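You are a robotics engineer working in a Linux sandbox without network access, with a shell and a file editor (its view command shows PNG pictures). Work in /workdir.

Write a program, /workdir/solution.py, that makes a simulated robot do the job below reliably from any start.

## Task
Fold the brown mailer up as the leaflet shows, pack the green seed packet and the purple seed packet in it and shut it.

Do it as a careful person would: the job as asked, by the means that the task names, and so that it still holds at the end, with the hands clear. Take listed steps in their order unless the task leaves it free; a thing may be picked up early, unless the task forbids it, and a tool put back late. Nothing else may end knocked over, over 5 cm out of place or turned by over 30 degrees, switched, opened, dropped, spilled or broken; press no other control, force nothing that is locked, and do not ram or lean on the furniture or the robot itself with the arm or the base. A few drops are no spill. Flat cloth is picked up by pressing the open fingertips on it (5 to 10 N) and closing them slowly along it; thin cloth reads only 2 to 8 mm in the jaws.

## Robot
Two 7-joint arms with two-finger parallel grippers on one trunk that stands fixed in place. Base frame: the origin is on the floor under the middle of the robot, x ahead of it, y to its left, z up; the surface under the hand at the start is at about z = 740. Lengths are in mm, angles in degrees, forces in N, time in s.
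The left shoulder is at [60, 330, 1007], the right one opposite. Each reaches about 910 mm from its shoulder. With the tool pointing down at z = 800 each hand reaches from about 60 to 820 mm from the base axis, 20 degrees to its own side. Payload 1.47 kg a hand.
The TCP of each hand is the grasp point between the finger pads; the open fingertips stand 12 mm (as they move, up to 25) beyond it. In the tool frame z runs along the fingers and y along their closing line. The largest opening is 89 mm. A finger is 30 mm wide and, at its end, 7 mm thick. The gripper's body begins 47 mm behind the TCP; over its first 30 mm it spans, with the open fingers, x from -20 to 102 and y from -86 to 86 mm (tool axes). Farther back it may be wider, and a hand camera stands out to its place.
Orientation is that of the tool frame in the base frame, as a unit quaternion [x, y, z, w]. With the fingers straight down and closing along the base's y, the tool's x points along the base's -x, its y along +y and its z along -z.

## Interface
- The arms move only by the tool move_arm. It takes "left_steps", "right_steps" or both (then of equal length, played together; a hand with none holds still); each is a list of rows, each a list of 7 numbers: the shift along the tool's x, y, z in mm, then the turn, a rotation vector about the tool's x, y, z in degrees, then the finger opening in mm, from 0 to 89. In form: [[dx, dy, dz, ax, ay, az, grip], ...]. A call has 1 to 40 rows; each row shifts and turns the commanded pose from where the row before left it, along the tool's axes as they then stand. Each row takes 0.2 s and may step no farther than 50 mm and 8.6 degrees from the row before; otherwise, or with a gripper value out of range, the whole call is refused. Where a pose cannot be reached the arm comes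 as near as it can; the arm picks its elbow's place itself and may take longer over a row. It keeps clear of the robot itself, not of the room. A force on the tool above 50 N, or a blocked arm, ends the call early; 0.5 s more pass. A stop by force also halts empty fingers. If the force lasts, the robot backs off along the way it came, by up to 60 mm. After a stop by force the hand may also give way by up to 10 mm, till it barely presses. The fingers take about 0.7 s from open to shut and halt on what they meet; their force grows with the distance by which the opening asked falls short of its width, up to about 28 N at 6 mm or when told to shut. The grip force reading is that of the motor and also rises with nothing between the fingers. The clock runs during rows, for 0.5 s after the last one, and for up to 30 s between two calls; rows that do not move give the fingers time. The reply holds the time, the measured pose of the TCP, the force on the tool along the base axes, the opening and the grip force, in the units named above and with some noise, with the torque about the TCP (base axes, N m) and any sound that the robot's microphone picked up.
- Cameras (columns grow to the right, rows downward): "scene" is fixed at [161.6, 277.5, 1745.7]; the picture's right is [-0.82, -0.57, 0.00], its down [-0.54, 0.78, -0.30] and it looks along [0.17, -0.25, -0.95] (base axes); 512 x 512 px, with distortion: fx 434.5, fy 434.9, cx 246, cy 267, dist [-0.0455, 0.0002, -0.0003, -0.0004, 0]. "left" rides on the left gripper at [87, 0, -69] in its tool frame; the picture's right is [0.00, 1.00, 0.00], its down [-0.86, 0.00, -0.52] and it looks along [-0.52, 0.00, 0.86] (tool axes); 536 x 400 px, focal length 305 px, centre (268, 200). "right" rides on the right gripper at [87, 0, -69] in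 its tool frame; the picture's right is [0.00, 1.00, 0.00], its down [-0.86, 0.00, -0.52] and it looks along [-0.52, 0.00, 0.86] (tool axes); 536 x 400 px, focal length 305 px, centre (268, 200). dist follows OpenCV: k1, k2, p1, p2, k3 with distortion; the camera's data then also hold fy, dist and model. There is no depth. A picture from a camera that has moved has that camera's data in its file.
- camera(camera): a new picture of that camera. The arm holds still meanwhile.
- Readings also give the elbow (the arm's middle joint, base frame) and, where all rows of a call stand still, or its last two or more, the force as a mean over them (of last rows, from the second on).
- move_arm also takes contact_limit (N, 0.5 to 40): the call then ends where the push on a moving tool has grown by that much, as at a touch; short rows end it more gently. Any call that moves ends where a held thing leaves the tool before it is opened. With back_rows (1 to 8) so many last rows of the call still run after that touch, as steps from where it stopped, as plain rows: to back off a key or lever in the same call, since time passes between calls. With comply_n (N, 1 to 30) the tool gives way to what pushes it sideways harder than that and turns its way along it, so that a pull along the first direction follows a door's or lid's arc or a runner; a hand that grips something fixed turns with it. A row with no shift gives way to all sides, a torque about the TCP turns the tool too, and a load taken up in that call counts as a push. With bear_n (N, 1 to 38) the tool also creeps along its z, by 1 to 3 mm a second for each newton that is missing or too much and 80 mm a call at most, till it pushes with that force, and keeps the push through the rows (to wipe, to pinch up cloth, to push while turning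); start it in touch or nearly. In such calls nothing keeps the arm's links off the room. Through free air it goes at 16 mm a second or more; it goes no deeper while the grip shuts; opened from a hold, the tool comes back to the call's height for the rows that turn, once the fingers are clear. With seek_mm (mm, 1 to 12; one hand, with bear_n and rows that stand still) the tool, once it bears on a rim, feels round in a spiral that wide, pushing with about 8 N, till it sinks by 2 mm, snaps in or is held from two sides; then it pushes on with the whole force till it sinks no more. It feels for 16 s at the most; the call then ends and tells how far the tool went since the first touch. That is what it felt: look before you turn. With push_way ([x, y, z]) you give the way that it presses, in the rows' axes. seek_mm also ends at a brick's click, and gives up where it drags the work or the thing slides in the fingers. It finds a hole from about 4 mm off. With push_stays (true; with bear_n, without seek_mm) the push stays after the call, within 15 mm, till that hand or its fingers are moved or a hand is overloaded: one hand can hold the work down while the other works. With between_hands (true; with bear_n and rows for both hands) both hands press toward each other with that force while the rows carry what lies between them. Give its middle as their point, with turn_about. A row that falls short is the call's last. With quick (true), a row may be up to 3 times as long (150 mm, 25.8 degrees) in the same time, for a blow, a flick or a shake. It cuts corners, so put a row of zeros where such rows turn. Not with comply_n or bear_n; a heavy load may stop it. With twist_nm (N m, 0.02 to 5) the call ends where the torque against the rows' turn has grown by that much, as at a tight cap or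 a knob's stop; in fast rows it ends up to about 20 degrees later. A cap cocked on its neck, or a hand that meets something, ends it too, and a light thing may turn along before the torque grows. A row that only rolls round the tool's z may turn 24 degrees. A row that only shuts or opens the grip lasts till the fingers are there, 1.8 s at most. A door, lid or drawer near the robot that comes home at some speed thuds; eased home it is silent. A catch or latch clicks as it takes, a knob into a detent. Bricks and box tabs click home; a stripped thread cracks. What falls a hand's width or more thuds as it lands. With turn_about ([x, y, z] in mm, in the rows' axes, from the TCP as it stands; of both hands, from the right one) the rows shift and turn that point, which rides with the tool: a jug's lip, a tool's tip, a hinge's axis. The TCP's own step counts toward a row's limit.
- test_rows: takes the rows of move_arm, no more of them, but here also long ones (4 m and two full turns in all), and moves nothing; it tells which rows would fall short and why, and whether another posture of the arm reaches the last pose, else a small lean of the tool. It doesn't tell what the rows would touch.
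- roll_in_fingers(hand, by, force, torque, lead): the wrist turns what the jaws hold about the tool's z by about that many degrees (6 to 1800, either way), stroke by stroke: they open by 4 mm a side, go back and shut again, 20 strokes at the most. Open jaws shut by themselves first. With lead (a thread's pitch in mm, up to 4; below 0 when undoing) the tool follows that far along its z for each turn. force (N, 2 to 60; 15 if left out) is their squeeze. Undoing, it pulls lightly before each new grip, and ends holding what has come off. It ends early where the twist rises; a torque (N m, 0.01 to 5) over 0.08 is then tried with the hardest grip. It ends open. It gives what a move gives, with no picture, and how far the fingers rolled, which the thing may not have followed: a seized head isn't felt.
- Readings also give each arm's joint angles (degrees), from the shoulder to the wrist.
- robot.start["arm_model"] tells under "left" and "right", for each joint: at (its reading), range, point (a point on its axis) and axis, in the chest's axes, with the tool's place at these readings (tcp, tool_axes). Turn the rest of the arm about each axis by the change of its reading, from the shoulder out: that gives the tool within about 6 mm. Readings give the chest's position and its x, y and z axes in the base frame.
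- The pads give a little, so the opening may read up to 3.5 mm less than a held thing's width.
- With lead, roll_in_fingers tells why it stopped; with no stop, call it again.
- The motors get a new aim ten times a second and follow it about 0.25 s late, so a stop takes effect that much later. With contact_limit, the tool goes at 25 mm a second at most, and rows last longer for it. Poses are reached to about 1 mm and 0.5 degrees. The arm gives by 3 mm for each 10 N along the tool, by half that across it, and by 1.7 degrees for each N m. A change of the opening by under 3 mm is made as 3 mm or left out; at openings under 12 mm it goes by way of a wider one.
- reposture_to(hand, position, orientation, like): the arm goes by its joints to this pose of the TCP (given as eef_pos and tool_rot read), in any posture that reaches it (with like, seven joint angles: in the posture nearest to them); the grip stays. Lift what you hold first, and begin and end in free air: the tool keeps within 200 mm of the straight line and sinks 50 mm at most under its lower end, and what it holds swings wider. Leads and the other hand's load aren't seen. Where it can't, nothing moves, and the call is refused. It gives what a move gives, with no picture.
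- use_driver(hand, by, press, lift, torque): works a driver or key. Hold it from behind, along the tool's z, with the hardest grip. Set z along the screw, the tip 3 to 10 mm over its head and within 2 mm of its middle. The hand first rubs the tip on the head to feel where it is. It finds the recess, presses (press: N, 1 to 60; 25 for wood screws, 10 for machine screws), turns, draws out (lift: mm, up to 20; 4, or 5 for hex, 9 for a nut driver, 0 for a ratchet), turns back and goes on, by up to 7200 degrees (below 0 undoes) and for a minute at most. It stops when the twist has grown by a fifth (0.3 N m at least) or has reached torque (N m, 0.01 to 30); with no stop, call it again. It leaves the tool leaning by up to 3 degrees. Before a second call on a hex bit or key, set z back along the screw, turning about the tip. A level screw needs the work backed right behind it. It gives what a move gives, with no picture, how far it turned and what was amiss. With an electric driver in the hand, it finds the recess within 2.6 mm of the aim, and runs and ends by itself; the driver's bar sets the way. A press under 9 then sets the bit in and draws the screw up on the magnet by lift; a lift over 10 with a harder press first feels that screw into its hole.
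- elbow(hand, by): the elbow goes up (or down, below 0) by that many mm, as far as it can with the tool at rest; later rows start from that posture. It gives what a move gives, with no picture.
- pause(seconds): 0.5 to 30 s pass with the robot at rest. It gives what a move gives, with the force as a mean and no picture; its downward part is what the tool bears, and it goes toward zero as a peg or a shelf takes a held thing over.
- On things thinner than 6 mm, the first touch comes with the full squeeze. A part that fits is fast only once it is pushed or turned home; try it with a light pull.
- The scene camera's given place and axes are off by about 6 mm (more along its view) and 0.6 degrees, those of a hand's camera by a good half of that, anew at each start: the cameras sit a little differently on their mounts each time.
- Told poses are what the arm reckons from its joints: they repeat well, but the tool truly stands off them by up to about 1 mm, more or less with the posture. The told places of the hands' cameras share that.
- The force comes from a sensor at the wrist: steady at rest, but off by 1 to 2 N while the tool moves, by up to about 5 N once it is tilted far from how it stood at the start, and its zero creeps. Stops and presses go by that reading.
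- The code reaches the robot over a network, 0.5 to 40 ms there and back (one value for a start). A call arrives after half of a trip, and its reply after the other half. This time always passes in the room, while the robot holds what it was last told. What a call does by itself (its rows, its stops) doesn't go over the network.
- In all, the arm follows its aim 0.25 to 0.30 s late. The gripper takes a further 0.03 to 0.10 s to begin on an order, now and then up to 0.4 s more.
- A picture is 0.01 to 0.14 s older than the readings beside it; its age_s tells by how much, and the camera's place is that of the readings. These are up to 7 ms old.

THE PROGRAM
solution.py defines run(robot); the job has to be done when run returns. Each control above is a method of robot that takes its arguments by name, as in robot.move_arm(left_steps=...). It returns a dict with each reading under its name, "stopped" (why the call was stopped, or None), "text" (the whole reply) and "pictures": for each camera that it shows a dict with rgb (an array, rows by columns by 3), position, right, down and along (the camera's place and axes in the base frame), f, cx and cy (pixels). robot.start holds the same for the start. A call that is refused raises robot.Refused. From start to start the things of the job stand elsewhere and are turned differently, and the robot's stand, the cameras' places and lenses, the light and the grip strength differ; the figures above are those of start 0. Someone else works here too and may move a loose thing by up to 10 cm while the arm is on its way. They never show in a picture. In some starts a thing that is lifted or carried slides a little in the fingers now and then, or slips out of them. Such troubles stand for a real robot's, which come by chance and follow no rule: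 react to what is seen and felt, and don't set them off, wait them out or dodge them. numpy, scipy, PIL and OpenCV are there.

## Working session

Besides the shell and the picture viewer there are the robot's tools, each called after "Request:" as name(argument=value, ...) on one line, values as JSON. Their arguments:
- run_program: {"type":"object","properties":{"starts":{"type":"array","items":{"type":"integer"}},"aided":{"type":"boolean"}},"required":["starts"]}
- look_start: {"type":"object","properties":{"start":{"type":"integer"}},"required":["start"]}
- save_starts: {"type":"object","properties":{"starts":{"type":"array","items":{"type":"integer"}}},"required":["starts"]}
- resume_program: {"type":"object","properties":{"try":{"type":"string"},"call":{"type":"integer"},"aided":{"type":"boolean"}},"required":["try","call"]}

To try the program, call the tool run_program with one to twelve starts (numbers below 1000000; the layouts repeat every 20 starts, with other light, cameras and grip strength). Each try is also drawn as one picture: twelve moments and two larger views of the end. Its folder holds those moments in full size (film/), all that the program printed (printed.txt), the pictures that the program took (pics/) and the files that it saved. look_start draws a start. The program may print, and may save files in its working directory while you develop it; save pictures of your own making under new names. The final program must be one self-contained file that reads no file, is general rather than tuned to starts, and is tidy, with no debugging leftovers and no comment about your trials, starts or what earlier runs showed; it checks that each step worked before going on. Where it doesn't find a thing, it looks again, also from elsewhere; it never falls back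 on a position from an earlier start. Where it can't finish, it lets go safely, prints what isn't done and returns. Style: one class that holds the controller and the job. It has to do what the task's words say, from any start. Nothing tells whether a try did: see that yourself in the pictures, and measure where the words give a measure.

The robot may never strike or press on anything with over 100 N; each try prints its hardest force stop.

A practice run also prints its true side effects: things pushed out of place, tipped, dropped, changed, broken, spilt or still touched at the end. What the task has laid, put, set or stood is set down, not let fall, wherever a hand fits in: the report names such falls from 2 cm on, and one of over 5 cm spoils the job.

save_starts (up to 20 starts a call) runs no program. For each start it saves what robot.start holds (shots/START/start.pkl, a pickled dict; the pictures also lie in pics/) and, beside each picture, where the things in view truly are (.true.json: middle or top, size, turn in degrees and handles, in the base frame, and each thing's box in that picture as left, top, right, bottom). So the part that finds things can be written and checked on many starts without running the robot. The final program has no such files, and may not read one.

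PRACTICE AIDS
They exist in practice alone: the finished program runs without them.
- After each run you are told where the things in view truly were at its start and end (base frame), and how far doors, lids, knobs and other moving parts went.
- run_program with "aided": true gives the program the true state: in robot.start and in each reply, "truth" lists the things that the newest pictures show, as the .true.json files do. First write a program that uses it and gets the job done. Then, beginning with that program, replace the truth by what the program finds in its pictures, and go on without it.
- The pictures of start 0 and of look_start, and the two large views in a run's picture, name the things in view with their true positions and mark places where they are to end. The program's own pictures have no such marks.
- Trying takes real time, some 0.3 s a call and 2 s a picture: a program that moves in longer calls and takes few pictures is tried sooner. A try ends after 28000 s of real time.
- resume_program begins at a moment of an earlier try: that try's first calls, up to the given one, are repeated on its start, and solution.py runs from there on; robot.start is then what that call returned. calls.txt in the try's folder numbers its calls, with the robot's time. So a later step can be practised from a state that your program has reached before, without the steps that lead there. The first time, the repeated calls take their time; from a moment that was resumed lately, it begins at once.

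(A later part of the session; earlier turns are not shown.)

```bash
cd /workdir; cat src/a_geometry.py src/b_poses.py
```

```text
"""Folds a roll-end mailer from its flat blank, packs two seed packets in it and shuts it.

Lengths are in mm, angles in degrees, forces in N. A hand pose is a tuple (TCP, tool axes,
finger opening). The mailer frame has its origin on the table under the middle of the base
panel, with u toward the lid, v to the left and z up; a place is its (x, y, yaw) on the table.
"""
import re

import cv2
import numpy as np
from scipy.optimize import minimize
from scipy.spatial.transform import Rotation

SIGN = {'left': 1, 'right': -1}
OTHER = {'left': 'right', 'right': 'left'}
COLOURS = ('green', 'purple')
X, Y, Z = np.eye(3)


# ------------------------------------------------------------------------------- geometry

def vec(*values):
    return np.array(values, float)


def sind(angle):
    return np.sin(np.radians(angle))


def cosd(angle):
    return np.cos(np.radians(angle))


def unit(v):
    return v / np.maximum(np.linalg.norm(v, axis=-1, keepdims=True), 1e-9)


def dot(a, b):
    return (a * b).sum(-1)


def wrap(angle):
    return (angle + 180) % 360 - 180


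def bearing(v):
    return np.degrees(np.arctan2(v[..., 1], v[..., 0]))


def turn(axis, angle):
    """Rotation matrix about a unit axis, or a stack of them for an array of angles."""
    x, y, z = axis
    cross = np.array([[0, -z, y], [z, 0, -x], [-y, x, 0]], float)
    angle = np.asarray(angle, float)[..., None, None]
    return np.eye(3) + sind(angle) * cross + (1 - cosd(angle)) * (cross @ cross)


def turn_between(a, b):
    """Rotation vector, in the axes a, that leads from the axes a to the axes b."""
    return Rotation.from_matrix(a.T @ b).as_rotvec(degrees=True)


def between(start, goal, count):
    """Poses in equal steps from start (left out) to goal, all with the goal's opening."""
    twist = turn_between(start[1], goal[1])
    return [(start[0] + k * (goal[0] - start[0]),
             start[1] @ Rotation.from_rotvec(k * twist, degrees=True).as_matrix(), goal[2])
            for k in np.arange(1, count + 1) / count]


def steps_between(start, goal, step, sweep):
    """How many steps of at most that many mm and degrees lead from one pose to another."""
    return int(max(np.linalg.norm(goal[0] - start[0]) / step,
                   np.linalg.norm(turn_between(start[1], goal[1])) / sweep) - 1e-6) + 1


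def grid(*axes):
    return np.stack(np.meshgrid(*axes, indexing='ij'), -1).reshape(-1, len(axes)).astype(float)


def spread(points, places):
    """Mailer-frame points as they lie at each of the places, z counted from the table."""
    places = np.atleast_2d(places)
    return points @ turn(Z, -places[:, 2]) + (places * (1, 1, 0))[:, None]


def apart(places, place):
    """How far places lie from another, a degree counting as much as 2.5 mm."""
    return np.linalg.norm((places - place) * (1, 1, 2.5), axis=-1)


def sample(image, pixels, outside=0):
    """Interpolated values of an image at an array of (column, row) points."""
    flat = pixels.reshape(-1, 2).astype(np.float32)
    padded = np.pad(flat, ((0, 1000 - len(flat) % 1000), (0, 0))).reshape(-1, 1000, 2)
    values = cv2.remap(image, padded, None, cv2.INTER_LINEAR, borderValue=outside)
    return values.reshape(-1)[:len(flat)].reshape(pixels.shape[:-1])


# ----------------------------------------------------------------------------- the mailer

def cut_pattern():
    """Panels of the blank: name -> (parent, point on the hinge, hinge axis, flat outline)."""
    def mirrored(half):
        return half + [(u, -v) for u, v in half[::-1]]

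    panels = {
        'base': (None, (0, 0), X, mirrored([(-49, 78.5), (49, 78.5)])),
        'front wall': ('base', (-49, 0), Y,
                       mirrored([(-49, 75), (-109, 75), (-109, 10.5), (-101.5, 7.5), (-99, 2)])),
        'back wall': ('base', (49, 0), -Y, mirrored([(49, 75), (110, 75)])),
        'lid': ('back wall', (110, 0), -Y, mirrored([(110, 67), (204.5, 67)])),
        'flap': ('lid', (204.5, 0), -Y,
                 mirrored([(204.5, 62), (239, 62), (248, 59), (254.5, 51.5), (257.5, 42)])),
    }
    ear = [(52, 75), (52, 115), (55, 119), (91.5, 119), (106.5, 93), (107, 75)]
    wing = [(113, 67), (113.5, 77), (119.5, 90), (133, 104.5), (151, 118), (178.5, 118), (197, 67)]
    for side, s in SIGN.items():
        for name, parent, hinge, outline in (
                ('front ear', 'front wall', 75, [(-u, v) for u, v in ear]),
                ('back ear', 'back wall', 75, ear),
                ('wall', 'base', 78.5, [(-50, 78.5), (50, 78.5), (50, 139.5), (-50, 139.5)]),
                ('rim', side + ' wall', 139.5, [(-46, 139.5), (46, 139.5), (46, 146), (-46, 146)]),
                ('inner wall', side + ' rim', 146, [(-46, 146), (46, 146), (43, 204), (-43, 204)]),
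                ('wing', 'lid', 67, wing)):
            panels[f'{side} {name}'] = (parent, (0, s * hinge), s * X, [(u, s * v) for u, v in outline])
    return panels


CARD = 3.0
PANELS = cut_pattern()
NAMES = list(PANELS)
PANEL_CORNERS = [np.array([(u, v, z) for u, v in outline for z in (0, CARD)]) for *_, outline in PANELS.values()]
PLAN_CORNER = vec(-115, -210)
PACKET = vec(80, 52, 18)
LATCHED = 74  # a side whose tab is not in its slot springs back far below this angle
TUCKED = 68  # and a lid whose flap is not inside the box, below this


def draw_plan():
    """The flat blank as a 1 mm map of panel numbers, -1 beside the card."""
    plan = np.full((420, 380), -1, np.int32)
    for number, (*_, outline) in enumerate(PANELS.values()):
        cv2.fillPoly(plan, [np.round(outline - PLAN_CORNER).astype(np.int32)], number)
    return plan


PLAN = draw_plan()


def panel_at(flat):
    column, row = np.moveaxis(np.round(flat[..., :2] - PLAN_CORNER), -1, 0)
    return PLAN[np.clip(row, 0, 419).astype(int), np.clip(column, 0, 379).astype(int)]


def outline_samples():
    """Points along all panels' edges: panel number, flat point, outward normal, flutes showing."""
    found = []
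    for number, (*_, outline) in enumerate(PANELS.values()):
        corners = np.c_[outline, np.full(len(outline), CARD / 2)]
        way_round = np.sign(cv2.contourArea(np.float32(outline), True))
        for a, b in zip(corners, np.roll(corners, -1, 0)):
            count = max(1, round(np.linalg.norm(b - a) / 5))
            normal = way_round * np.cross(unit(b - a), Z)
            found += [(number, a + (b - a) * (k + 0.5) / count, normal) for k in range(count)]
    numbers, points, normals = map(np.array, zip(*found))
    return numbers, points, normals, (panel_at(points + 1.6 * normals) < 0) & (np.abs(normals[:, 0]) > 0.7)


def face_samples(spacing):
    """Points all over the panels: panel number, flat point."""
    points = grid(np.arange(-105, 260, spacing), np.arange(-200, 205, spacing), [CARD / 2])
    numbers = panel_at(points)
    return numbers[numbers >= 0], points[numbers >= 0]


EDGE_PANEL, EDGE_POINT, EDGE_NORMAL, EDGE_FLUTED = outline_samples()
FACE_PANEL, FACE_POINT = face_samples(16)


def folded(angles):
    """Rotations and shifts that take each panel from the flat blank to the given fold angles."""
    rotations, shifts = [np.eye(3)], [np.zeros(3)]
    for name in NAMES[1:]:
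        parent, hinge, axis, _ = PANELS[name]
        rotation, shift = rotations[NAMES.index(parent)], shifts[NAMES.index(parent)]
        bend, hinge = turn(axis, angles.get(name, 0)), vec(*hinge, CARD / 2)
        rotations.append(rotation @ bend)
        shifts.append(rotation @ (hinge - bend @ hinge) + shift)
    return np.array(rotations), np.array(shifts)


def carried(shape, numbers, flat_points):
    rotations, shifts = shape
    return np.einsum('nij,nj->ni', rotations[numbers], flat_points) + shifts[numbers]


def mailer_points(shape):
    return np.vstack([carried(shape, EDGE_PANEL[::2], EDGE_POINT[::2]), carried(shape, FACE_PANEL, FACE_POINT)])


def hanging_on(name):
    """Numbers of a panel and of all that are hinged to it further out."""
    return [NAMES.index(name)] + [n for child in NAMES if PANELS[child][0] == name for n in hanging_on(child)]


def card_depth(shape, eye, rays):
    """How far each ray runs from the eye till it meets card; infinite where it meets none."""
    rotations, shifts = shape
    origin = np.einsum('kji,kj->ki', rotations, eye - shifts)[:, None]
    rays = rays @ rotations
    depth = (CARD / 2 - origin[..., 2]) / (rays[..., 2] + 1e-9)
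    hit = panel_at(origin + depth[..., None] * rays) == np.arange(len(NAMES))[:, None]
    return np.where(hit & (depth > 0), depth, np.inf).min(0)


# ------------------------------------------------------------------------------- the hand

CAMERA_AT = vec(87, 0, -69)
CAMERA_AXES = np.array([Y, (-cosd(31), 0, -sind(31)), (-sind(31), 0, cosd(31))])
ARM_RADIUS = 42
CORNERS = grid((-1, 1), (-1, 1), (-1, 1))
SKIN = np.array([p for p in grid((-1, 0, 1), (-1, 0, 1), (-1, -0.5, 0, 0.5, 1)) if abs(p).max() == 1])


def reach(opening):
    """How far the fingertips stand beyond the TCP."""
    return np.sqrt(55 ** 2 - (opening / 2 - 9) ** 2) - 30


def hand_boxes(pose):
    """The hand at a pose as boxes (middles, half sizes, axes); the last is the camera."""
    def bar(start, end, half_x, half_y):
        along = vec(0, *end) - vec(0, *start)
        axes = np.column_stack([X, np.cross(unit(along), X), unit(along)])
        return vec(0, *start) + along / 2, (half_x, half_y, np.linalg.norm(along) / 2), axes

    position, axes, opening = pose
    tip, half, square = reach(opening), opening / 2, np.eye(3)
    knuckle_y = np.interp(opening, (0, 45, 89), (46, 65, 79))
    knuckle_z = np.interp(opening, (0, 45, 89), (-38, -50, -68))
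    boxes = []
    for s in (-1, 1):
        boxes += [((0, s * (half + 3), tip - 20), (15.5, 3, 20), square),
                  ((0, s * (half + 6), tip - 26), (15.5, 6, 18), square),
                  bar((s * (half + 9), tip - 44), (s * (half + 28), tip - 63), 15, 7),
                  bar((s * (half + 9), tip - 44), (s * 20, -76), 14, 6),
                  bar((s * (half + 24), tip - 61), (s * (knuckle_y + 3), knuckle_z), 7, 6),
                  bar((s * knuckle_y, knuckle_z + 4), (s * 40, -88), 7, 6)]
    boxes += [((4, 0, -70), (25, 50, 23), square), ((1, 0, -122), (35, 48, 30), square),
              ((-46, 0, -101), (13, 17, 22), square), ((0, 0, -215), (38, 38, 65), square),
              ((55, 0, -110), (6, 6, 29), turn(Y, 59)), ((88, 0, -84), (15, 15, 15), turn(Y, -31))]
    middles, sizes, turns = (np.array(part, float) for part in zip(*boxes))
    return position + middles @ axes.T, sizes, axes @ turns


def box_points(boxes, pattern=SKIN):
    middles, sizes, axes = boxes
    return (middles[:, None] + (pattern * sizes[:, None]) @ axes.transpose(0, 2, 1)).reshape(-1, 3)


def box_distances(boxes, points):
    """Distance of each point from the nearest box; below zero inside one."""
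    middles, sizes, axes = boxes
    beyond = np.abs((points.reshape(-1, 3) - middles[:, None]) @ axes) - sizes[:, None]
    distances = np.linalg.norm(np.maximum(beyond, 0), axis=-1) + np.minimum(beyond.max(-1), 0)
    return distances.min(0).reshape(points.shape[:-1])


def arm_room(boxes, links, other_boxes, other_links):
    """Room between each forearm and the other arm, the forearms given as points along them."""
    apart = np.linalg.norm(links[..., None, :] - other_links[..., None, :, :], axis=-1).min(-1) - ARM_RADIUS
    return np.min([apart, box_distances(boxes, other_links), box_distances(other_boxes, links)], (0, -1)) - ARM_RADIUS


def box_depth(boxes, eye, rays, margin):
    """How far each ray runs from the eye till it meets one of the boxes, grown by a margin."""
    middles, sizes, axes = boxes
    origin, rays = (eye - middles[:, None]) @ axes, rays @ axes + 1e-9
    a, b = (-sizes[:, None] - margin - origin) / rays, (sizes[:, None] + margin - origin) / rays
    enter, leave = np.minimum(a, b).max(-1), np.maximum(a, b).min(-1)
    return np.where((enter < leave) & (enter > 0), enter, np.inf).min(0)


# ------------------------------------------------------------------------------ hand poses

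def down(azimuth):
    """Tool axes with the fingers straight down and the camera on the side of the azimuth."""
    return turn(Z, azimuth) @ np.diag([1.0, -1.0, -1.0])


def lean(azimuth, tilt):
    """Rotation that leans the hand's body toward the azimuth."""
    return turn((-sind(azimuth), cosd(azimuth), 0), tilt)


def tips_at(point, axes, opening=0, toward=None, out=0):
    """Pose with the middle of the fingertips at a point.

    With toward, it is the tip of the finger that lies that way, out mm behind its pad.
    """
    aside = 0 if toward is None else (opening / 2 + out) * np.sign(axes[:, 1] @ toward)
    return vec(*point) - axes @ vec(0, aside, reach(opening)), axes, opening


def lowest_tip(pose):
    """The middle of the lowest edge of the fingertips."""
    position, axes, opening = pose
    corners = position + grid((-15, 15), (-opening / 2 - 5, opening / 2 + 5), [reach(opening)]) @ axes.T
    return corners[corners[:, 2] < corners[:, 2].min() + 2].mean(0)


def pressing(point, axes, opening):
    return vec(*point) - lowest_tip((np.zeros(3), axes, opening)), axes, opening


def moved(pose, shift):
    return pose[0] + shift, pose[1], pose[2]


def opened(pose, opening):
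    return pose[0], pose[1], opening


def swung(pose, pivot, rotation):
    return pivot + rotation @ (pose[0] - pivot), rotation @ pose[1], pose[2]


def looking(eye, target, azimuth, opening=0):
    """Pose whose camera looks from eye at target, the picture's top toward the azimuth."""
    along = unit(vec(*target) - eye)
    right = unit(np.cross(along, (cosd(azimuth), sind(azimuth), 0)))
    axes = np.array([right, np.cross(along, right), along]).T @ CAMERA_AXES
    return vec(*eye) - axes @ CAMERA_AT, axes, opening


# Poses in the mailer frame. s is +1 for the left hand or side and -1 for the right.

BASE_HOLD = pressing((42, 0, CARD), lean(0, 45) @ down(0), 89)
FRONT_HINGE = vec(-49, 0, CARD / 2)


def wall_pinch(s):
    return tips_at((-49, 40 * s, 28), lean(90 * s, 15) @ down(90 * s))


def slide_hold(s):
    return pressing((0, 105 * s, CARD), down(0), 0)


def back_hold(s):
    return pressing((84, 45 * s, CARD), lean(90 * s, 20) @ lean(0, 25) @ down(0), 0)


def side_hold(s):
    return pressing((0, 172 * s, CARD), lean(90 * s, 12) @ down(90 * s), 60)


def rim_hold(s):
    return tips_at((-5, 86.5 * s, 62), lean(90 * s, 20) @ down(90 * s), 60)


def front_bite(s):
    """One pad against the edge of the flat front wall."""
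    return tips_at((-109, 30 * s, 0), lean(180, 2.5) @ down(-90 * s), 89, -X)


def front_push(s, angle):
    """One finger driving the front wall over: first by its edge, then on its face."""
    axes = lean(180, 20) @ down(-90 * s)
    along, under = vec(-cosd(angle), 0, sind(angle)), vec(-sind(angle), 0, -cosd(angle))
    hinge = FRONT_HINGE + Y * np.interp(angle, (60, 120), (30 * s, 0))
    if angle < 70:
        return tips_at(hinge + 60 * along + CARD / 2 * under + 12 * axes[:, 2], axes, 50, -X)
    return tips_at(hinge + 47 * along + CARD / 2 * under, axes, 24, -X)


def base_raised(pinch, angle):
    """The pinch on the front wall, with the base swung up about the back wall's crease."""
    shift = 98 * vec(1 - cosd(angle), 0, sind(angle))
    return moved(swung(pinch, FRONT_HINGE, turn(Y, 0.4 * angle)), shift)


def back_push(s, angle):
    """Shut fingers driving the back wall over: by the wing while the lid is in the way."""
    axes = lean(0, 20) @ down(90 * s)
    along, under = vec(cosd(angle), 0, sind(angle)), vec(sind(angle), 0, -cosd(angle))
    hinge = vec(49, s * np.interp(angle, (110, 130), (95, 0)), CARD / 2) + CARD / 2 * under
    if angle < 72:
        return tips_at(hinge + 143 * along + 20 * axes[:, 2], axes, 0, -X, 12)
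    radius = np.interp(angle, (110, 135), (123, 47))
    return tips_at(hinge + radius * along, axes, 0, -X, np.interp(angle, (72, 110), (12, 6)))


def back_entry(s, angle):
    """The way in under the wing."""
    return [moved(back_push(s, angle), shift) for shift in ((14, 55 * s, 10), (14, 0, 0))]


def back_retreat(s):
    return [moved(back_push(s, 135), shift) for shift in ((0, 0, 0), (50, 20 * s, 20), (105, 60 * s, 45))]


def back_righting(s):
    """From above, behind the wing, and on till the back wall stands upright."""
    behind = moved(back_push(s, 72), 14 * X)
    return [moved(behind, 50 * Z), behind, back_push(s, 85), back_push(s, 104)]


def flap_follower(angle, radius):
    """Where a fingertip 30 mm wide is while it swings a flap about an upright crease.

    Returns its distances in from the panel that bears the flap and out from the crease.
    """
    corner = -15 if angle <= 90 else 15
    return (radius * sind(angle) - CARD / 2 * cosd(angle) + corner,
            radius * cosd(angle) + CARD / 2 * sind(angle))


def ear_push(s, end, angle):
    """end is -1 for the front ear and +1 for the back ear."""
    inward, out = flap_follower(angle, 34 if angle <= 90 else np.interp(angle, (135, 155), (20, 30)))
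    return tips_at((end * (49 - inward), s * (79.2 + out), 10), lean(90 * s, 45) @ down(180))


def ear_entry(s, end, angle):
    return moved(ear_push(s, end, angle), (0, 25 * s, 70))


def wing_push(s, angle, lid):
    inward, out = flap_follower(angle, 34)
    give = -5 * cosd(angle) * (angle > 15) - 40 * sind(lid)
    return tips_at((49 - inward + give, s * (70.4 + out), 102), lean(90 * s, 55) @ down(180))


def side_pose(s, v, z, tilt, opening):
    """The tip of the inner finger at (v, z) in the cross-section of a side wall."""
    return tips_at((-16, s * v, z), lean(90 * s, tilt) @ down(180), opening, -s * Y, 3)


def side_sweep(s):
    """Shut fingers go under the inner wall, stand the side up and tip the inner wall inward."""
    way = ((220, 26), (187, 26), (177, 48), (152.5, 80.5), (117, 99.5), (82, 97), (67, 89), (57.5, 82), (51.5, 74.5))
    return [side_pose(s, v, z, 45, 0) for v, z in way]


def side_backed(s, v, z, tilt):
    """The inner finger at (v, z), with the outer one against the upright wall."""
    room = 80.5 - v
    return side_pose(s, v, z, tilt, (room / cosd(tilt) if tilt > 0 else room * cosd(tilt) - (64 - z) * sind(tilt)) - 3)


def side_catch(s):
    """The open fingers stand the sprung side up again, the inner one passing over it."""
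    way = ((135, 68, 5, 80), (100, 70, 8, 80), (70, 71, 11, 80), (35, 68, 12, 80), (33, 71, 12, 72),
           (33, 71, 12, 63), (33, 70, 12, 54))
    return [side_pose(s, *point) for point in way] + [side_backed(s, 33, 68, 12)]


def rim_crease(s):
    """Pressed close to the rim, the side bends at the rim's outer crease alone."""
    return [side_backed(s, v, z, 12) for v, z in ((41, 68), (49, 66), (49, 62), (48.5, 59), (48, 56), (48, 53))]


def side_roll(s):
    """The inner finger rolls the inner wall down over the ears."""
    way = ((43, 53, 9), (38, 50, 6), (36, 44, 3), (38, 35, -2), (42.5, 26, -5), (50.5, 20, -6), (58, 19, -5),
           (63, 18, -4))
    return [side_backed(s, *point) for point in way]


def side_clamp(s):
    return [tips_at((-16, s * v, 18), lean(90 * s, tilt) @ down(180)) for v, tilt in ((73.5, -3.5), (75, 0))]


def over_rim(s):
    return [tips_at((-18, 74 * s, 94), down(azimuth * s)) for azimuth in (110, 90, 60, 140)]


def upright(angle):
    """Direction in the lid's cross-section, leaning from the vertical toward the front."""
    return vec(-sind(angle), 0, cosd(angle))


LID_HINGE = vec(49, 0, 62.5)
LID_LENGTH = 94.5


def flap_pinch(s, lid, tilt, opening=0):
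    point = LID_HINGE + LID_LENGTH * upright(lid) + 22 * upright(tilt) + 5 * s * Y
    return tips_at(point, lean(180, tilt) @ down(90 * s), opening)


def lid_push(lid):
    """Shut fingers behind the lid."""
    u, _, z = LID_HINGE + 80 * upright(lid) + CARD / 2 * upright(lid - 90)
    return tips_at((max(u, 50.5 - LID_LENGTH * sind(lid)) + 15.5, 0, z), down(0))


def tuck_grip(s, lid, flap, tilt, radius=35, slack=0):
    """One fingertip on the flap and the other on the lid, so that the opening sets the bend."""
    point = LID_HINGE + LID_LENGTH * upright(lid) + radius * upright(lid + flap) \
        + CARD / 2 * upright(lid + flap - 90)
    normal = upright(lid - 90)
    opening = (CARD / 2 - (point - LID_HINGE) @ normal) / (upright(tilt - 90) @ normal)
    point = point + slack / 2 * upright(tilt + 90) + 5 * s * Y
    return tips_at(point, lean(180, tilt) @ down(90 * s), min(89, opening + slack), -X)


def tuck_way(s, lid=0):
    """The flap is bent past the square, so that its end comes down inside the front wall."""
    way = ((33, 76, -14), (37, 89, -5), (42, 102, 3), (47, 113, 10), (53, 117, 15), (59, 116, 18),
           (64, 112, 20, 32))
    return [tuck_grip(s, *point) for point in way if point[0] > min(lid, 50) - 3]


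def lid_press(s, lid, radius, tilt):
    """The back finger on the lid, the front finger clear of the front wall."""
    point = LID_HINGE + radius * upright(lid) + CARD / 2 * upright(lid - 90) + 5 * s * Y
    return tips_at(point, lean(180, tilt) @ down(90 * s), 75, X)


def lid_way(s):
    way = ((66, 50, 20), (70, 55, 14), (76, 65, 7), (83, 75, 0), (88, 80, 0))
    return [lid_press(s, *point) for point in way]


def packet_grip(x, y, yaw, bottom, opening):
    """Fingers on the long sides of a packet; the hand leans toward its camera, clear of the lid."""
    position, axes, _ = tips_at((x, y, bottom + 7), lean(yaw, 15) @ down(yaw), PACKET[1])
    return position, axes, opening


def needs(step, s):
    """What a step asks of the mailer's place, done by the hand on the side s.

    Returns that hand's strokes, each with the pose of the hand that holds meanwhile, and the
    points under which there has to be table.
    """
    pinch, base = wall_pinch(-s), [(-40, -60), (-40, 60), (45, -60), (45, 60)]
    wing = [moved(wing_push(s, 0, 0), (14, 40 * s, 10)), wing_push(s, 165, 0)]
    if step == 'front':
        push = [moved(front_bite(s), 70 * Z), front_bite(s)] + [front_push(s, a) for a in (15, 90, 150)]
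        return [(push, BASE_HOLD)], base + [(-120, 15 * s), (-120, 45 * s)]
    if step == 'back':
        swing = [base_raised(wall_pinch(s), a) for a in (0, 50, 100)]
        push = back_entry(s, 20) + [back_push(s, a) for a in (70, 110, 145)] + back_retreat(s)[1:]
        return ([(swing, back_hold(-s)), (swing[:1], side_hold(-s)), (push, side_hold(-s))],
                base + [(-35, -175 * s), (35, -175 * s)])
    if step == 'ears':
        return [([ear_entry(s, end, -50), ear_push(s, end, -50), ear_push(s, end, 165)], pinch)
                for end in (-1, 1)], base
    if step == 'side':
        sweep = side_sweep(s)
        strokes = ([moved(sweep[0], 60 * Z), sweep[0], sweep[4], sweep[-1]],
                   side_catch(s)[::3] + side_roll(s)[2::3], back_righting(s)[::3])
        return [(stroke, pinch) for stroke in strokes], base
    if step == 'wing':
        return [(wing, pinch)], base
    if step == 'lid':
        crease = [moved(flap_pinch(s, 0, 0, 40), 50 * Z), flap_pinch(s, -90, 30)]
        push = [moved(lid_push(-42), (12, 0, 70)), lid_push(70)]
        tuck = [tuck_grip(s, 30, 62, -20), tuck_way(s)[-1], lid_way(s)[-1]]
        return [(stroke, rim_hold(-s)) for stroke in (wing, crease, push, tuck)], base
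    carry = [packet_grip(0, v, 180, z, 52) for v, z in ((165 * s, 25), (-12, 82), (0, CARD))]
    return [(carry, None)], base


# ------------------------------------------------------------------------- map of the table

CELL = 5
MAP_CORNER = vec(0, -800)
MAP_POINTS = (grid(np.arange(200), np.arange(320)) * CELL + MAP_CORNER).reshape(200, 320, 2)


def map_value(image, points):
    cells = np.round((points[..., :2] - MAP_CORNER) / CELL).astype(int)
    return image[np.clip(cells[..., 0], 0, image.shape[0] - 1), np.clip(cells[..., 1], 0, image.shape[1] - 1)]


def map_of(points):
    image = np.zeros(MAP_POINTS.shape[:2], np.uint8)
    cells = np.round((points[..., :2].reshape(-1, 2) - MAP_CORNER) / CELL).astype(int)
    image[tuple(np.clip(cells, 0, np.array(image.shape) - 1).T)] = 1
    return image > 0


def distance_to(mask):
    return CELL * cv2.distanceTransform(np.uint8(~mask), cv2.DIST_L2, 5)


def packet_points(place):
    return spread(grid(np.linspace(-40, 40, 17), np.linspace(-26, 26, 11), [PACKET[2]]), place)[0]
```

```bash
cd /workdir; cat src/c_motion.py src/d_vision.py
```

```text
class Packer:
    """The controller and the job. A step that doesn't work out raises RuntimeError."""

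    def __init__(self, robot):
        self.robot = robot
        self.reading = robot.start
        self.arms = {hand: self.read_arm(hand) for hand in SIGN}
        self.aim = {hand: self.measured(hand) for hand in SIGN}
        self.zero = {hand: np.zeros(3) for hand in SIGN}
        self.duty = dict.fromkeys(SIGN)
        self.load = dict.fromkeys(SIGN)
        self.seated = np.zeros(2)
        self.clicks = 0
        self.white = {hand: np.ones(3) for hand in SIGN}
        self.mount = {hand: np.zeros(6) for hand in SIGN}
        self.table = 740.0
        self.survey_views = []
        self.blocked = np.ones(MAP_POINTS.shape[:2], bool)
        self.support = ~self.blocked
        self.heights = np.full(self.blocked.shape, 120.0)
        self.place = None
        self.angles = dict.fromkeys(NAMES, 0.0)
        self.packets = {}
        self.packed = []
        self.done = set()
        self.shunned = []

    # ------------------------------------------------------------------------- kinematics

    def read_arm(self, hand):
        model = self.robot.start['arm_model'][hand]
        chest, axes = vec(*self.robot.start['chest position']), np.array(self.robot.start['chest axes'])
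        return dict(at=vec(*model['at']), range=np.array(model['range']),
                    point=np.array(model['point']) @ axes + chest, axis=unit(np.array(model['axis']) @ axes),
                    tcp=vec(*model['tcp']) @ axes + chest, tool=(np.array(model['tool_axes']) @ axes).T)

    def forward(self, hand, joints):
        """TCPs, tool axes, and points and directions of the joints' axes, for rows of joint angles."""
        arm = self.arms[hand]
        rotation, shift = np.tile(np.eye(3), (len(joints), 1, 1)), np.zeros((len(joints), 3))
        points, axes = [], []
        for point, axis, angle in zip(arm['point'], arm['axis'], (joints - arm['at']).T):
            points.append(rotation @ point + shift)
            axes.append(rotation @ axis)
            rotation = rotation @ turn(axis, angle)
            shift = points[-1] - rotation @ point
        return rotation @ arm['tcp'] + shift, rotation @ arm['tool'], np.stack(points, 1), np.stack(axes, 1)

    def solve(self, hand, positions, tools):
        """Joint angles with the elbow up for rows of tool poses, and the degrees they have to spare."""
        arm = self.arms[hand]
        joints = np.tile(vec(0, 0, 0, 110, 0, 70, 0), (len(positions), 1))
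        joints[:, 0] = bearing(positions - 250 * tools[:, :, 2] - arm['point'][0]) * np.sign(arm['axis'][0, 2])
        _, now, _, axes = self.forward(hand, joints)
        joints[:, 6] = np.degrees(np.arctan2(dot(np.cross(now[:, :, 0], tools[:, :, 0]), axes[:, 6]),
                                             dot(now[:, :, 0], tools[:, :, 0])))
        used = [0, 1, 3, 4, 5, 6]
        for _ in range(16):
            tcp, now, points, axes = self.forward(hand, joints)
            miss = np.c_[(positions - tcp) / 300, Rotation.from_matrix(tools @ now.transpose(0, 2, 1)).as_rotvec()]
            slopes = np.concatenate([np.cross(axes, tcp[:, None] - points) / 300, axes], 2)[:, used]
            change = np.degrees(np.linalg.solve(slopes @ slopes.transpose(0, 2, 1) + 1e-3 * np.eye(6),
                                                slopes @ miss[..., None])[..., 0])
            joints[:, used] += change * np.minimum(1, 20 / (np.abs(change).max(1, keepdims=True) + 1e-9))
        joints[:, 6] = wrap(joints[:, 6])
        # The elbow must not come straight, nor the wrist in line with the forearm.
        low = np.maximum(arm['range'][:, 0], (-180, -180, -180, 22, -180, 5, -180))
        spare = np.minimum(joints - low, arm['range'][:, 1] - joints).min(1)
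        wrist_out = np.linalg.norm((points[:, 4:] - arm['point'][0])[..., :2], axis=-1).min(1)
        sound = (np.linalg.norm(miss, axis=1) < 0.01) & (wrist_out > 150) & (points[:, 4:, 0].min(1) > 60)
        return joints, np.where(sound, spare, -1)

    def spare(self, hand, poses):
        return self.solve(hand, np.array([p[0] for p in poses]), np.array([p[1] for p in poses]))[1]

    def joints(self, hand):
        return vec(*self.reading[hand + '_joint angles'])

    def forearm(self, hand, joints):
        """Points along the forearm and the wrist, for rows of joint angles."""
        _, _, points, axes = self.forward(hand, joints)
        up = axes[:, 4:5] * np.sign(dot(axes[:, 4:5], points[:, 3:4] - points[:, 4:5]))[..., None]
        return np.concatenate([points[:, 4:5] + np.arange(0, 301, 60)[:, None] * up, points[:, 6:]], 1)

    # ----------------------------------------------------------------------------- moving

    def measured(self, hand):
        return (vec(*self.reading[hand + '_eef_pos']), Rotation.from_quat(self.reading[hand + '_tool_rot']).as_matrix(),
                float(np.clip(self.reading[hand + '_width'], 0, 89)))

    def world(self, pose, place=None):
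        x, y, yaw = self.place if place is None else place
        return moved(swung(pose, np.zeros(3), turn(Z, yaw)), (x, y, self.table))

    def local(self, pose):
        x, y, yaw = self.place
        return swung(moved(pose, -vec(x, y, self.table)), np.zeros(3), turn(Z, -yaw))

    def tare(self, hand):
        self.zero[hand] = vec(*self.reading[hand + '_wrist_force'])

    def force(self, hand):
        """The force on a hand since it was tared, in the mailer's axes."""
        return turn(Z, -self.place[2]) @ (vec(*self.reading[hand + '_wrist_force']) - self.zero[hand])

    def move(self, paths, step=30, sweep=8, rest=0, limit=None):
        """Leads hands together through base-frame poses. False if a push of limit N ended it."""
        ends = {hand: [self.aim[hand]] for hand in paths}
        for goals in zip(*paths.values()):
            count = max(steps_between(way[-1], goal, step, sweep) for way, goal in zip(ends.values(), goals))
            for way, goal in zip(ends.values(), goals):
                way += between(way[-1], goal, count)
        ends = {hand: way[1:] + way[-1:] * rest for hand, way in ends.items()}
        options = {} if limit is None else {'contact_limit': limit}
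        while any(ends.values()):
            rows = {hand + '_steps': [
                [*map(float, a[1].T @ (b[0] - a[0])), *map(float, turn_between(a[1], b[1])), float(b[2])]
                for a, b in zip([self.aim[hand]] + way, way[:40])] for hand, way in ends.items()}
            self.reading = self.robot.move_arm(**rows, **options)
            self.clicks += 'click' in self.reading['text']
            why = self.reading['stopped'] or ('out of reach' in self.reading['text'] and 'a pose is out of reach')
            row = re.search(r'row (\d+)', why or '')
            played = int(row.group(1)) if row else 40
            self.aim.update({hand: way[:played][-1] for hand, way in ends.items()})
            if why:
                rest_of_way = {hand: way[played - 1:] or way[-1:] for hand, way in ends.items()}
                return not self.after_stop(why, paths, limit) and self.move(rest_of_way, step, sweep, 0, limit)
            ends = {hand: way[40:] for hand, way in ends.items()}
        return True

    def after_stop(self, why, moving, limit):
        """A stop takes the push off both hands: renews the holder's. True if it was a touch."""
        meant = dict(self.aim)
        self.aim = {hand: opened(self.measured(hand), meant[hand][2]) for hand in SIGN}
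        touch = bool(limit) and 'changed' in why
        if 'held thing left' in why:
            if any(self.load[hand] for hand in moving):
                raise RuntimeError('the packet slipped out of the fingers')
        elif not touch:
            raise RuntimeError(why)
        for hand in SIGN:
            if self.duty[hand] and hand not in moving:
                self.move({hand: [meant[hand]]})
        return touch

    def go(self, hand, poses, **options):
        """Leads a hand through mailer-frame poses."""
        return self.move({hand: [self.world(pose) for pose in poses]}, **options)

    def ease(self, hand, poses, limit=12, **options):
        """The same, where nothing should resist."""
        if not self.go(hand, poses, limit=limit, **options):
            raise RuntimeError(f'the {hand} hand met something in its way')

    def nudge(self, hand, shift, **options):
        return self.go(hand, [moved(self.local(self.aim[hand]), shift)], **options)

    def set_grip(self, hand, opening):
        self.move({hand: [opened(self.aim[hand], opening)]}, rest=3)
        return self.reading[hand + '_width']

    def bear(self, hand, push, level=True):
        """Creeps until the hand presses down with that force; with level, without a side force."""
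        give = vec(0.15 * level, 0.15 * level, 0.28)
        for _ in range(8):
            miss = push * Z - self.force(hand)
            if abs(miss[2]) < max(1, 0.15 * push) and np.abs(miss * give).max() < 0.7:
                return
            self.nudge(hand, np.clip(-give * miss, -4, 4))
        if abs(push - self.force(hand)[2]) > max(2, 0.4 * push):
            raise RuntimeError(f'the {hand} hand found nothing to press on')

    def clearances(self, hand, poses):
        """For each base-frame pose: the room to the mailer, the other hand, its arm and the table."""
        other = OTHER[hand]
        mailer = np.zeros((1, 3)) if self.place is None else mailer_points(self.shape())
        fellow, links = hand_boxes(self.aim[other]), self.forearm(other, self.joints(other)[None])[0]
        joints, spare = self.solve(hand, np.array([p[0] for p in poses]), np.array([p[1] for p in poses]))
        heights = self.with_packets(self.heights)
        for pose, own_links, degrees in zip(poses, self.forearm(hand, joints), spare):
            boxes = hand_boxes(pose)
            if self.load[hand]:
                held = (pose[0] + 17 * pose[1][:, 2], PACKET / 2, pose[1] @ turn(Y, 15))
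                boxes = [np.concatenate([part, [extra]]) for part, extra in zip(boxes, held)]
            corners = box_points(boxes, CORNERS)
            yield vec(box_distances(boxes, mailer).min(), box_distances(boxes, box_points(fellow)).min(),
                      arm_room(boxes, own_links, fellow, links) if degrees > 0 else -1000,
                      (corners[:, 2] - self.table - map_value(heights, corners)).min())

    def detours(self, hand, start, goal, free, thorough):
        """Ways to try: (pose after the start, pose before the goal, least height, bulge between them)."""
        homeward = unit((self.arms[hand]['point'][0] - (start[0] + goal[0]) / 2) * (0.3, 1, 0))
        if not thorough:
            for back, height, aside in ((0, 0, 0), (0, 110, 0), (0, 180, 0), (70, 0, 0), (70, 180, 0), (0, 260, 0),
                                        (0, 180, 110), (70, 260, 0), (70, 180, 110), (0, 260, 110), (70, 260, 110)):
                out, into = (moved(p, -back * (p[0][2] < self.table + 180) * p[1][:, 2]) for p in (start, goal))
                yield out, into, height, aside * homeward
            return
        chance = np.random.default_rng(0)
        shifts = chance.uniform((-150, -150, 0), (150, 150, 120), (30, 3))
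        outs, intos = ([end] + [moved(end, shift) for shift in shifts if free([end, moved(end, shift)])]
                       for end in (start, goal))
        for _ in range(80):
            yield (outs[chance.integers(len(outs))], intos[chance.integers(len(intos))],
                   chance.choice((0, 0, 180, 260, 320)), chance.uniform(0, 150) * homeward + chance.uniform(0, 60) * Z)

    def route(self, hand, goal, thorough=False):
        """A free way to a base-frame pose, or None. The wrist turns as its joints allow."""
        start, first = self.aim[hand], self.joints(hand)
        last, spare = self.solve(hand, goal[0][None], goal[1][None])
        at_start, at_goal = self.clearances(hand, [start, goal])
        if spare[0] < 3 or (at_goal[:3] < (0, 0, 12)).any():
            return None

        def free(way):
            # A hand that starts or ends in a tight spot may be as close on its way out or in.
            poses = [p for a, b in zip(way, way[1:]) for p in between(a, b, steps_between(a, b, 25, 15))]
            for pose, room in zip(poses, self.clearances(hand, poses)):
                allowed = [ends - 3 + 0.15 * np.linalg.norm(pose[0] - end[0])
                           for ends, end in ((at_start, start), (at_goal, goal))]
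                if (room < np.minimum(14, np.minimum(*allowed))).any():
                    return False
            return True

        shares = np.linspace(0, 1, 11)
        tools = self.forward(hand, first + shares[:, None] * (last - first))[1]
        tools = [start[1], *Rotation.from_matrix(tools[1:-1]).as_matrix(), goal[1]]
        for out, into, height, bulge in self.detours(hand, start, goal, free, thorough):
            a, b = (p + max(0, self.table + height - p[2]) * Z for p in (out[0], into[0]))
            way = [(a + k * (b - a) + min(1, 4 * k, 4 - 4 * k) * bulge, tool, goal[2] if k else start[2])
                   for k, tool in zip(shares, tools)]
            way = [start, out, *way, into, goal]
            if free(way):
                return [pose for before, pose in zip(way, way[1:])
                        if np.linalg.norm(pose[0] - before[0]) > 0.1 or pose[1] is not before[1]] or [goal]
        return None

    def travel(self, hand, *goals):
        """Takes a hand through free air to the first of the base-frame poses that it can get to."""
        for thorough in (False, False, True):
            way = next(filter(None, (self.route(hand, goal, thorough) for goal in goals)), None)
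            if way:
                self.move({hand: way}, step=25 if self.load[hand] else 45, sweep=8.5)
                self.straighten(hand, way[-1])
                self.aim[hand] = opened(self.measured(hand), way[-1][2])
                return
            if not self.duty[OTHER[hand]]:
                self.withdraw(OTHER[hand])
        if self.place is not None:
            self.shunned.append(self.place)
        raise RuntimeError(f'the {hand} hand finds no free way')

    def straighten(self, hand, pose):
        """Takes the arm by its joints to a pose in free air, unless its elbow is up there already."""
        position, axes, _ = pose
        joints = self.solve(hand, position[None], axes[None])[0][0]
        if np.abs(joints - self.joints(hand)).max() > 30 and not self.load[hand]:
            self.reading = self.robot.reposture_to(
                hand=hand, position=position.tolist(), like=joints.tolist(),
                orientation=Rotation.from_matrix(axes).as_quat().tolist())
            self.aim[hand] = opened(pose, self.aim[hand][2])

    def home(self, hand):
        return vec(330, 420 * SIGN[hand], self.table + 330), down(0), self.aim[hand][2]

    def withdraw(self, hand):
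        """Takes an idle hand up and out of the way."""
        goal = self.home(hand)
        if np.linalg.norm(self.aim[hand][0] - goal[0]) > 5:
            way = self.route(hand, goal) or self.route(hand, goal, thorough=True)
            self.move({hand: way or []}, step=45, sweep=8.5)

    def back_off(self):
        """Lets go of everything and draws both hands out of the work, for a fresh try."""
        for hand in sorted(SIGN, key=lambda h: self.duty[h] is not None):
            try:
                self.aim[hand] = opened(self.measured(hand), self.aim[hand][2])
                if self.load[hand] and self.reading[hand + '_width'] > 10:
                    self.move({hand: [moved(self.aim[hand], (self.table - self.aim[hand][0][2]) * Z)]}, limit=4)
                    self.set_grip(hand, 62)
                elif self.aim[hand][2] < 10 and self.reading[hand + '_width'] > 1.5:
                    self.set_grip(hand, self.reading[hand + '_width'] + 18)
                self.load[hand] = self.duty[hand] = None
                position, axes, _ = self.aim[hand]
                if position[2] < self.table + 200:
                    self.move({hand: [moved(self.aim[hand], 35 * Z - 50 * axes[:, 2])]}, step=12)
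            except (RuntimeError, self.robot.Refused) as trouble:
                print(f'backing off: {trouble}')
            self.load[hand] = self.duty[hand] = None

    # ----------------------------------------------------------------------------- seeing

    def snap(self, hand):
        """A new picture of a hand's camera, with what is needed to measure in it."""
        picture = self.robot.camera(camera=hand)['pictures'][hand]
        view = dict(picture, hand=hand, hands=[hand_boxes(self.measured(h)) for h in SIGN],
                    axes=np.array([picture['right'], picture['down'], picture['along']]))
        return self.develop(view)

    def develop(self, view):
        """Adds maps of card, table, the flutes in cut edges and the packets' colours to a view."""
        rgb = cv2.GaussianBlur(np.float32(view['rgb']), (0, 0), 0.7) * self.white[view['hand']]
        red, green, blue = cv2.split(np.float32(rgb))
        light = red + green + blue + 1
        warmth, greenness = (red - blue) / light, green / light
        plain = (greenness > 0.29) & (greenness < 0.43) & (light > 90)
        slope_y, slope_x = np.gradient(np.log(light + 40))
        a, b, c = (cv2.GaussianBlur(q, (0, 0), 1.6) for q in (slope_x ** 2, slope_x * slope_y, slope_y ** 2))
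        corners = np.sqrt(np.maximum((a + c) / 2 - np.hypot((a - c) / 2, b), 0))
        view.update(warmth=warmth,
                    card=np.float32(plain & (warmth > 0.08)),
                    table=np.float32(plain & (warmth < -0.04) & (blue - red > 9)),
                    flutes=np.float32(np.clip(corners / 0.04 - 0.25, 0, 2)),
                    green=np.float32((green > 1.1 * red + 5) & (green > 1.15 * blue + 5) & (light > 80)),
                    purple=np.float32((red > 1.03 * green + 3) & (blue > 1.1 * green + 8) & (light > 60)))
        return view

    def project(self, view, points, mount=None):
        """Pixels of base-frame points; mount holds the camera's small shift and turn."""
        mount = self.mount[view['hand']] if mount is None else mount
        seen = (points - view['position']) @ view['axes'].T
        seen = seen + np.cross(np.radians(mount[3:]), seen) + mount[:3]
        x, y = np.moveaxis(np.clip(seen[..., :2] / np.maximum(seen[..., 2:], 1e-3), -2, 2), -1, 0)
        if view.get('dist') is not None:
            k1, k2, p1, p2, k3 = view['dist']
            r2 = x * x + y * y
            grow = 1 + r2 * (k1 + r2 * (k2 + r2 * k3))
            x, y = (x * grow + 2 * p1 * x * y + p2 * (r2 + 2 * x * x),
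                    y * grow + 2 * p2 * x * y + p1 * (r2 + 2 * y * y))
        return np.stack([x * view['f'] + view['cx'], y * view.get('fy', view['f']) + view['cy']], -1) - 0.5

    def shape(self, place=None, angles=None):
        """The panels' rotations and shifts in the base frame."""
        x, y, yaw = self.place if place is None else place
        rotations, shifts = folded(self.angles if angles is None else angles)
        return turn(Z, yaw) @ rotations, shifts @ turn(Z, -yaw) + vec(x, y, self.table)

    def edges(self, view, shape, among=slice(None)):
        """The outline samples that a view shows: those against the table, and fluted ones facing it.

        Returns their panels, flat points, pixels, outward directions in the picture, and which of
        them stand against the table.
        """
        panels, flat = EDGE_PANEL[among], EDGE_POINT[among]
        eye, points = vec(*view['position']), carried(shape, panels, flat)
        outward, face = np.einsum('nij,nj->ni', shape[0][panels], EDGE_NORMAL[among]), shape[0][panels, :, 2]
        distance, rays = np.linalg.norm(points - eye, axis=1), unit(points - eye)
        across = unit(np.cross(np.cross(face, outward), rays))
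        across *= np.where(dot(across, outward) < 0, -1, 1)[:, None]
        behind = card_depth(shape, eye, unit(points + 4.5 * across - eye))
        fluted = EDGE_FLUTED[among] & (dot(outward, rays) < -0.7) & (behind > distance + 8) & (distance > 120)
        free = np.isinf(behind) & ~fluted
        shown = (free | fluted) & (card_depth(shape, eye, rays) > distance - 5)
        for boxes in view['hands']:
            shown &= box_depth(boxes, eye, rays, 3) > distance
        flat = flat + np.outer(free * np.sign(dot(across, face)), Z * CARD / 2)
        points = carried(shape, panels, flat)
        pixels = self.project(view, points)
        shown &= np.all((pixels > 6) & (pixels < vec(*view['flutes'].shape[::-1]) - 7), axis=1)
        normals = unit(self.project(view, points + across) - pixels)
        return panels[shown], flat[shown], pixels[shown], normals[shown], free[shown]

    @staticmethod
    def match_edges(view, pixels, normals, free, span):
        """How far out from each pixel the picture's edge lies, and whether there is one."""
        steps = np.arange(-span - 3, span + 3.1, 0.5)
        line = pixels[:, None] + steps[:, None] * normals[:, None]
        warmth, card, table, flutes = (sample(view[key], line) for key in ('warmth', 'card', 'table', 'flutes'))
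        border = np.clip((warmth[:, 4:-8] - warmth[:, 8:-4]) / 0.16, 0, None) * card[:, :-12] * table[:, 12:]
        strength = np.where(free[:, None], border, flutes[:, 6:-6])
        steps = steps[6:-6]
        best = (strength * (1 - 0.4 * np.abs(steps) / span)).argmax(1)
        weight = strength ** 2 * (np.abs(steps - steps[best, None]) <= 1.5) + 1e-9
        return weight @ steps / weight.sum(1), strength[np.arange(len(best)), best] > 0.3

    def fit(self, views, spans=(9, 5, 3), calibrate=False):
        """Adjusts the mailer's place and fold angles, or the camera mounts, to the views' edges.

        Returns the share of the edges in view that the pictures bear out.
        """
        names = [] if calibrate else [n for n in NAMES if self.angles[n] and not n.endswith('rim')]
        hands = list(SIGN) if calibrate else []
        values = np.r_[self.place, [self.angles[n] for n in names], np.ravel([self.mount[h] for h in hands])]
        prior = np.r_[values[:3 + len(names)], np.zeros(6 * len(hands))]
        leeway = np.r_[50, 50, 30, [2.5] * len(names), [3, 3, 6, 0.4, 0.4, 0.4] * len(hands)]

        def unpack(v):
            return (v[:3], {**self.angles, **dict(zip(names, v[3:]))},
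                    {**self.mount, **dict(zip(hands, v[3 + len(names):].reshape(-1, 6)))})

        def misses(v):
            place, angles, mount = unpack(v)
            shape = self.shape(place, angles)
            return np.concatenate([
                dot(self.project(view, carried(shape, panels, flat), mount[view['hand']]) - targets, normals)
                for view, panels, flat, targets, normals in matches])

        for span in spans:
            matches, expected = [], 0
            for view in views:
                panels, flat, pixels, normals, free = self.edges(view, self.shape())
                offset, found = self.match_edges(view, pixels, normals, free, span)
                targets = pixels + offset[:, None] * normals
                matches.append((view, panels[found], flat[found], targets[found], normals[found]))
                known = sum(sample(view[key], pixels + 4 * normals) for key in ('card', 'table')) > 0.5
                expected += (found | known).sum()
            miss = misses(values)
            if len(miss) < 30:
                return 0.0
            slopes = np.column_stack([(misses(values + 0.01 * e) - miss) / 0.01 for e in np.eye(len(values))])
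            change = np.zeros(len(values))
            for width in np.linspace(span, span / 3, 6):
                weight = 0.3 / (1 + ((miss + slopes @ change) / width) ** 2) ** 2
                change = np.linalg.solve(slopes.T * weight @ slopes + np.diag(leeway ** -2.0),
                                         (prior - values) / leeway ** 2 - slopes.T * weight @ miss)
            values = values + change
            self.place, self.angles, self.mount = unpack(values)
        return (np.abs(misses(values)) < 1.5).sum() / expected

    def search(self, views, middle, extent):
        """Moves the mailer to the place within middle +- extent where it covers card best."""
        points = carried(folded(self.angles), FACE_PANEL[::2], FACE_POINT[::2])
        maps = [cv2.blur(1.5 * view['card'] - 0.5 * view['table'] - 0.5, (7, 7)) for view in views]
        for extent, step in ((extent, (20, 20, 12)), ((20, 20, 12), (5, 5, 3))):
            places = middle + grid(*(np.arange(-e, e + 1, s) for e, s in zip(extent, step)))
            scores = [sum(sample(image, self.project(view, spread(points, part) + self.table * Z), -0.4).sum(1)
                          for view, image in zip(views, maps))
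                      for part in np.array_split(places, len(places) // 2000 + 1)]
            middle = places[np.concatenate(scores).argmax()]
        self.place = vec(*middle[:2], wrap(middle[2]))

    def silhouette(self, view, solids):
        """The pixels covered by convex solids, each given by its corners."""
        covered = np.zeros(view['card'].shape, np.uint8)
        for corners in solids:
            cv2.fillConvexPoly(covered, cv2.convexHull(np.int32(16 * self.project(view, corners))), 1, shift=4)
        return covered > 0

    def scan(self, view, name, low, high):
        """Sets a fold's angle to the one between low and high that the view bears out best."""
        hands = np.vstack([box_points(boxes, CORNERS) for boxes in view['hands']]).reshape(-1, 8, 3)
        ahead = ((hands - view['position']) @ view['axes'][2]).min(1) > 10
        evidence = (2 * view['card'] - 1) * ~self.silhouette(view, hands[ahead])
        among = np.isin(EDGE_PANEL, hanging_on(name))
        angles, scores = np.arange(low, high + 1, 2.0), []
        for angle in angles:
            shape = self.shape(angles={**self.angles, name: angle})
            _, _, pixels, _, free = self.edges(view, shape, among)
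            flutes = np.minimum(sample(view['flutes'], pixels[~free]), FCAP) - FOFF
            covered = self.silhouette(view, [corners @ rotation.T + shift
                                             for corners, rotation, shift in zip(PANEL_CORNERS, *shape)])
            scores.append(flutes.sum() + evidence[covered].sum() / AREA - PRIOR * abs(angle - self.angles[name]))
        self.angles[name] = angles[np.argmax(scores)]
```

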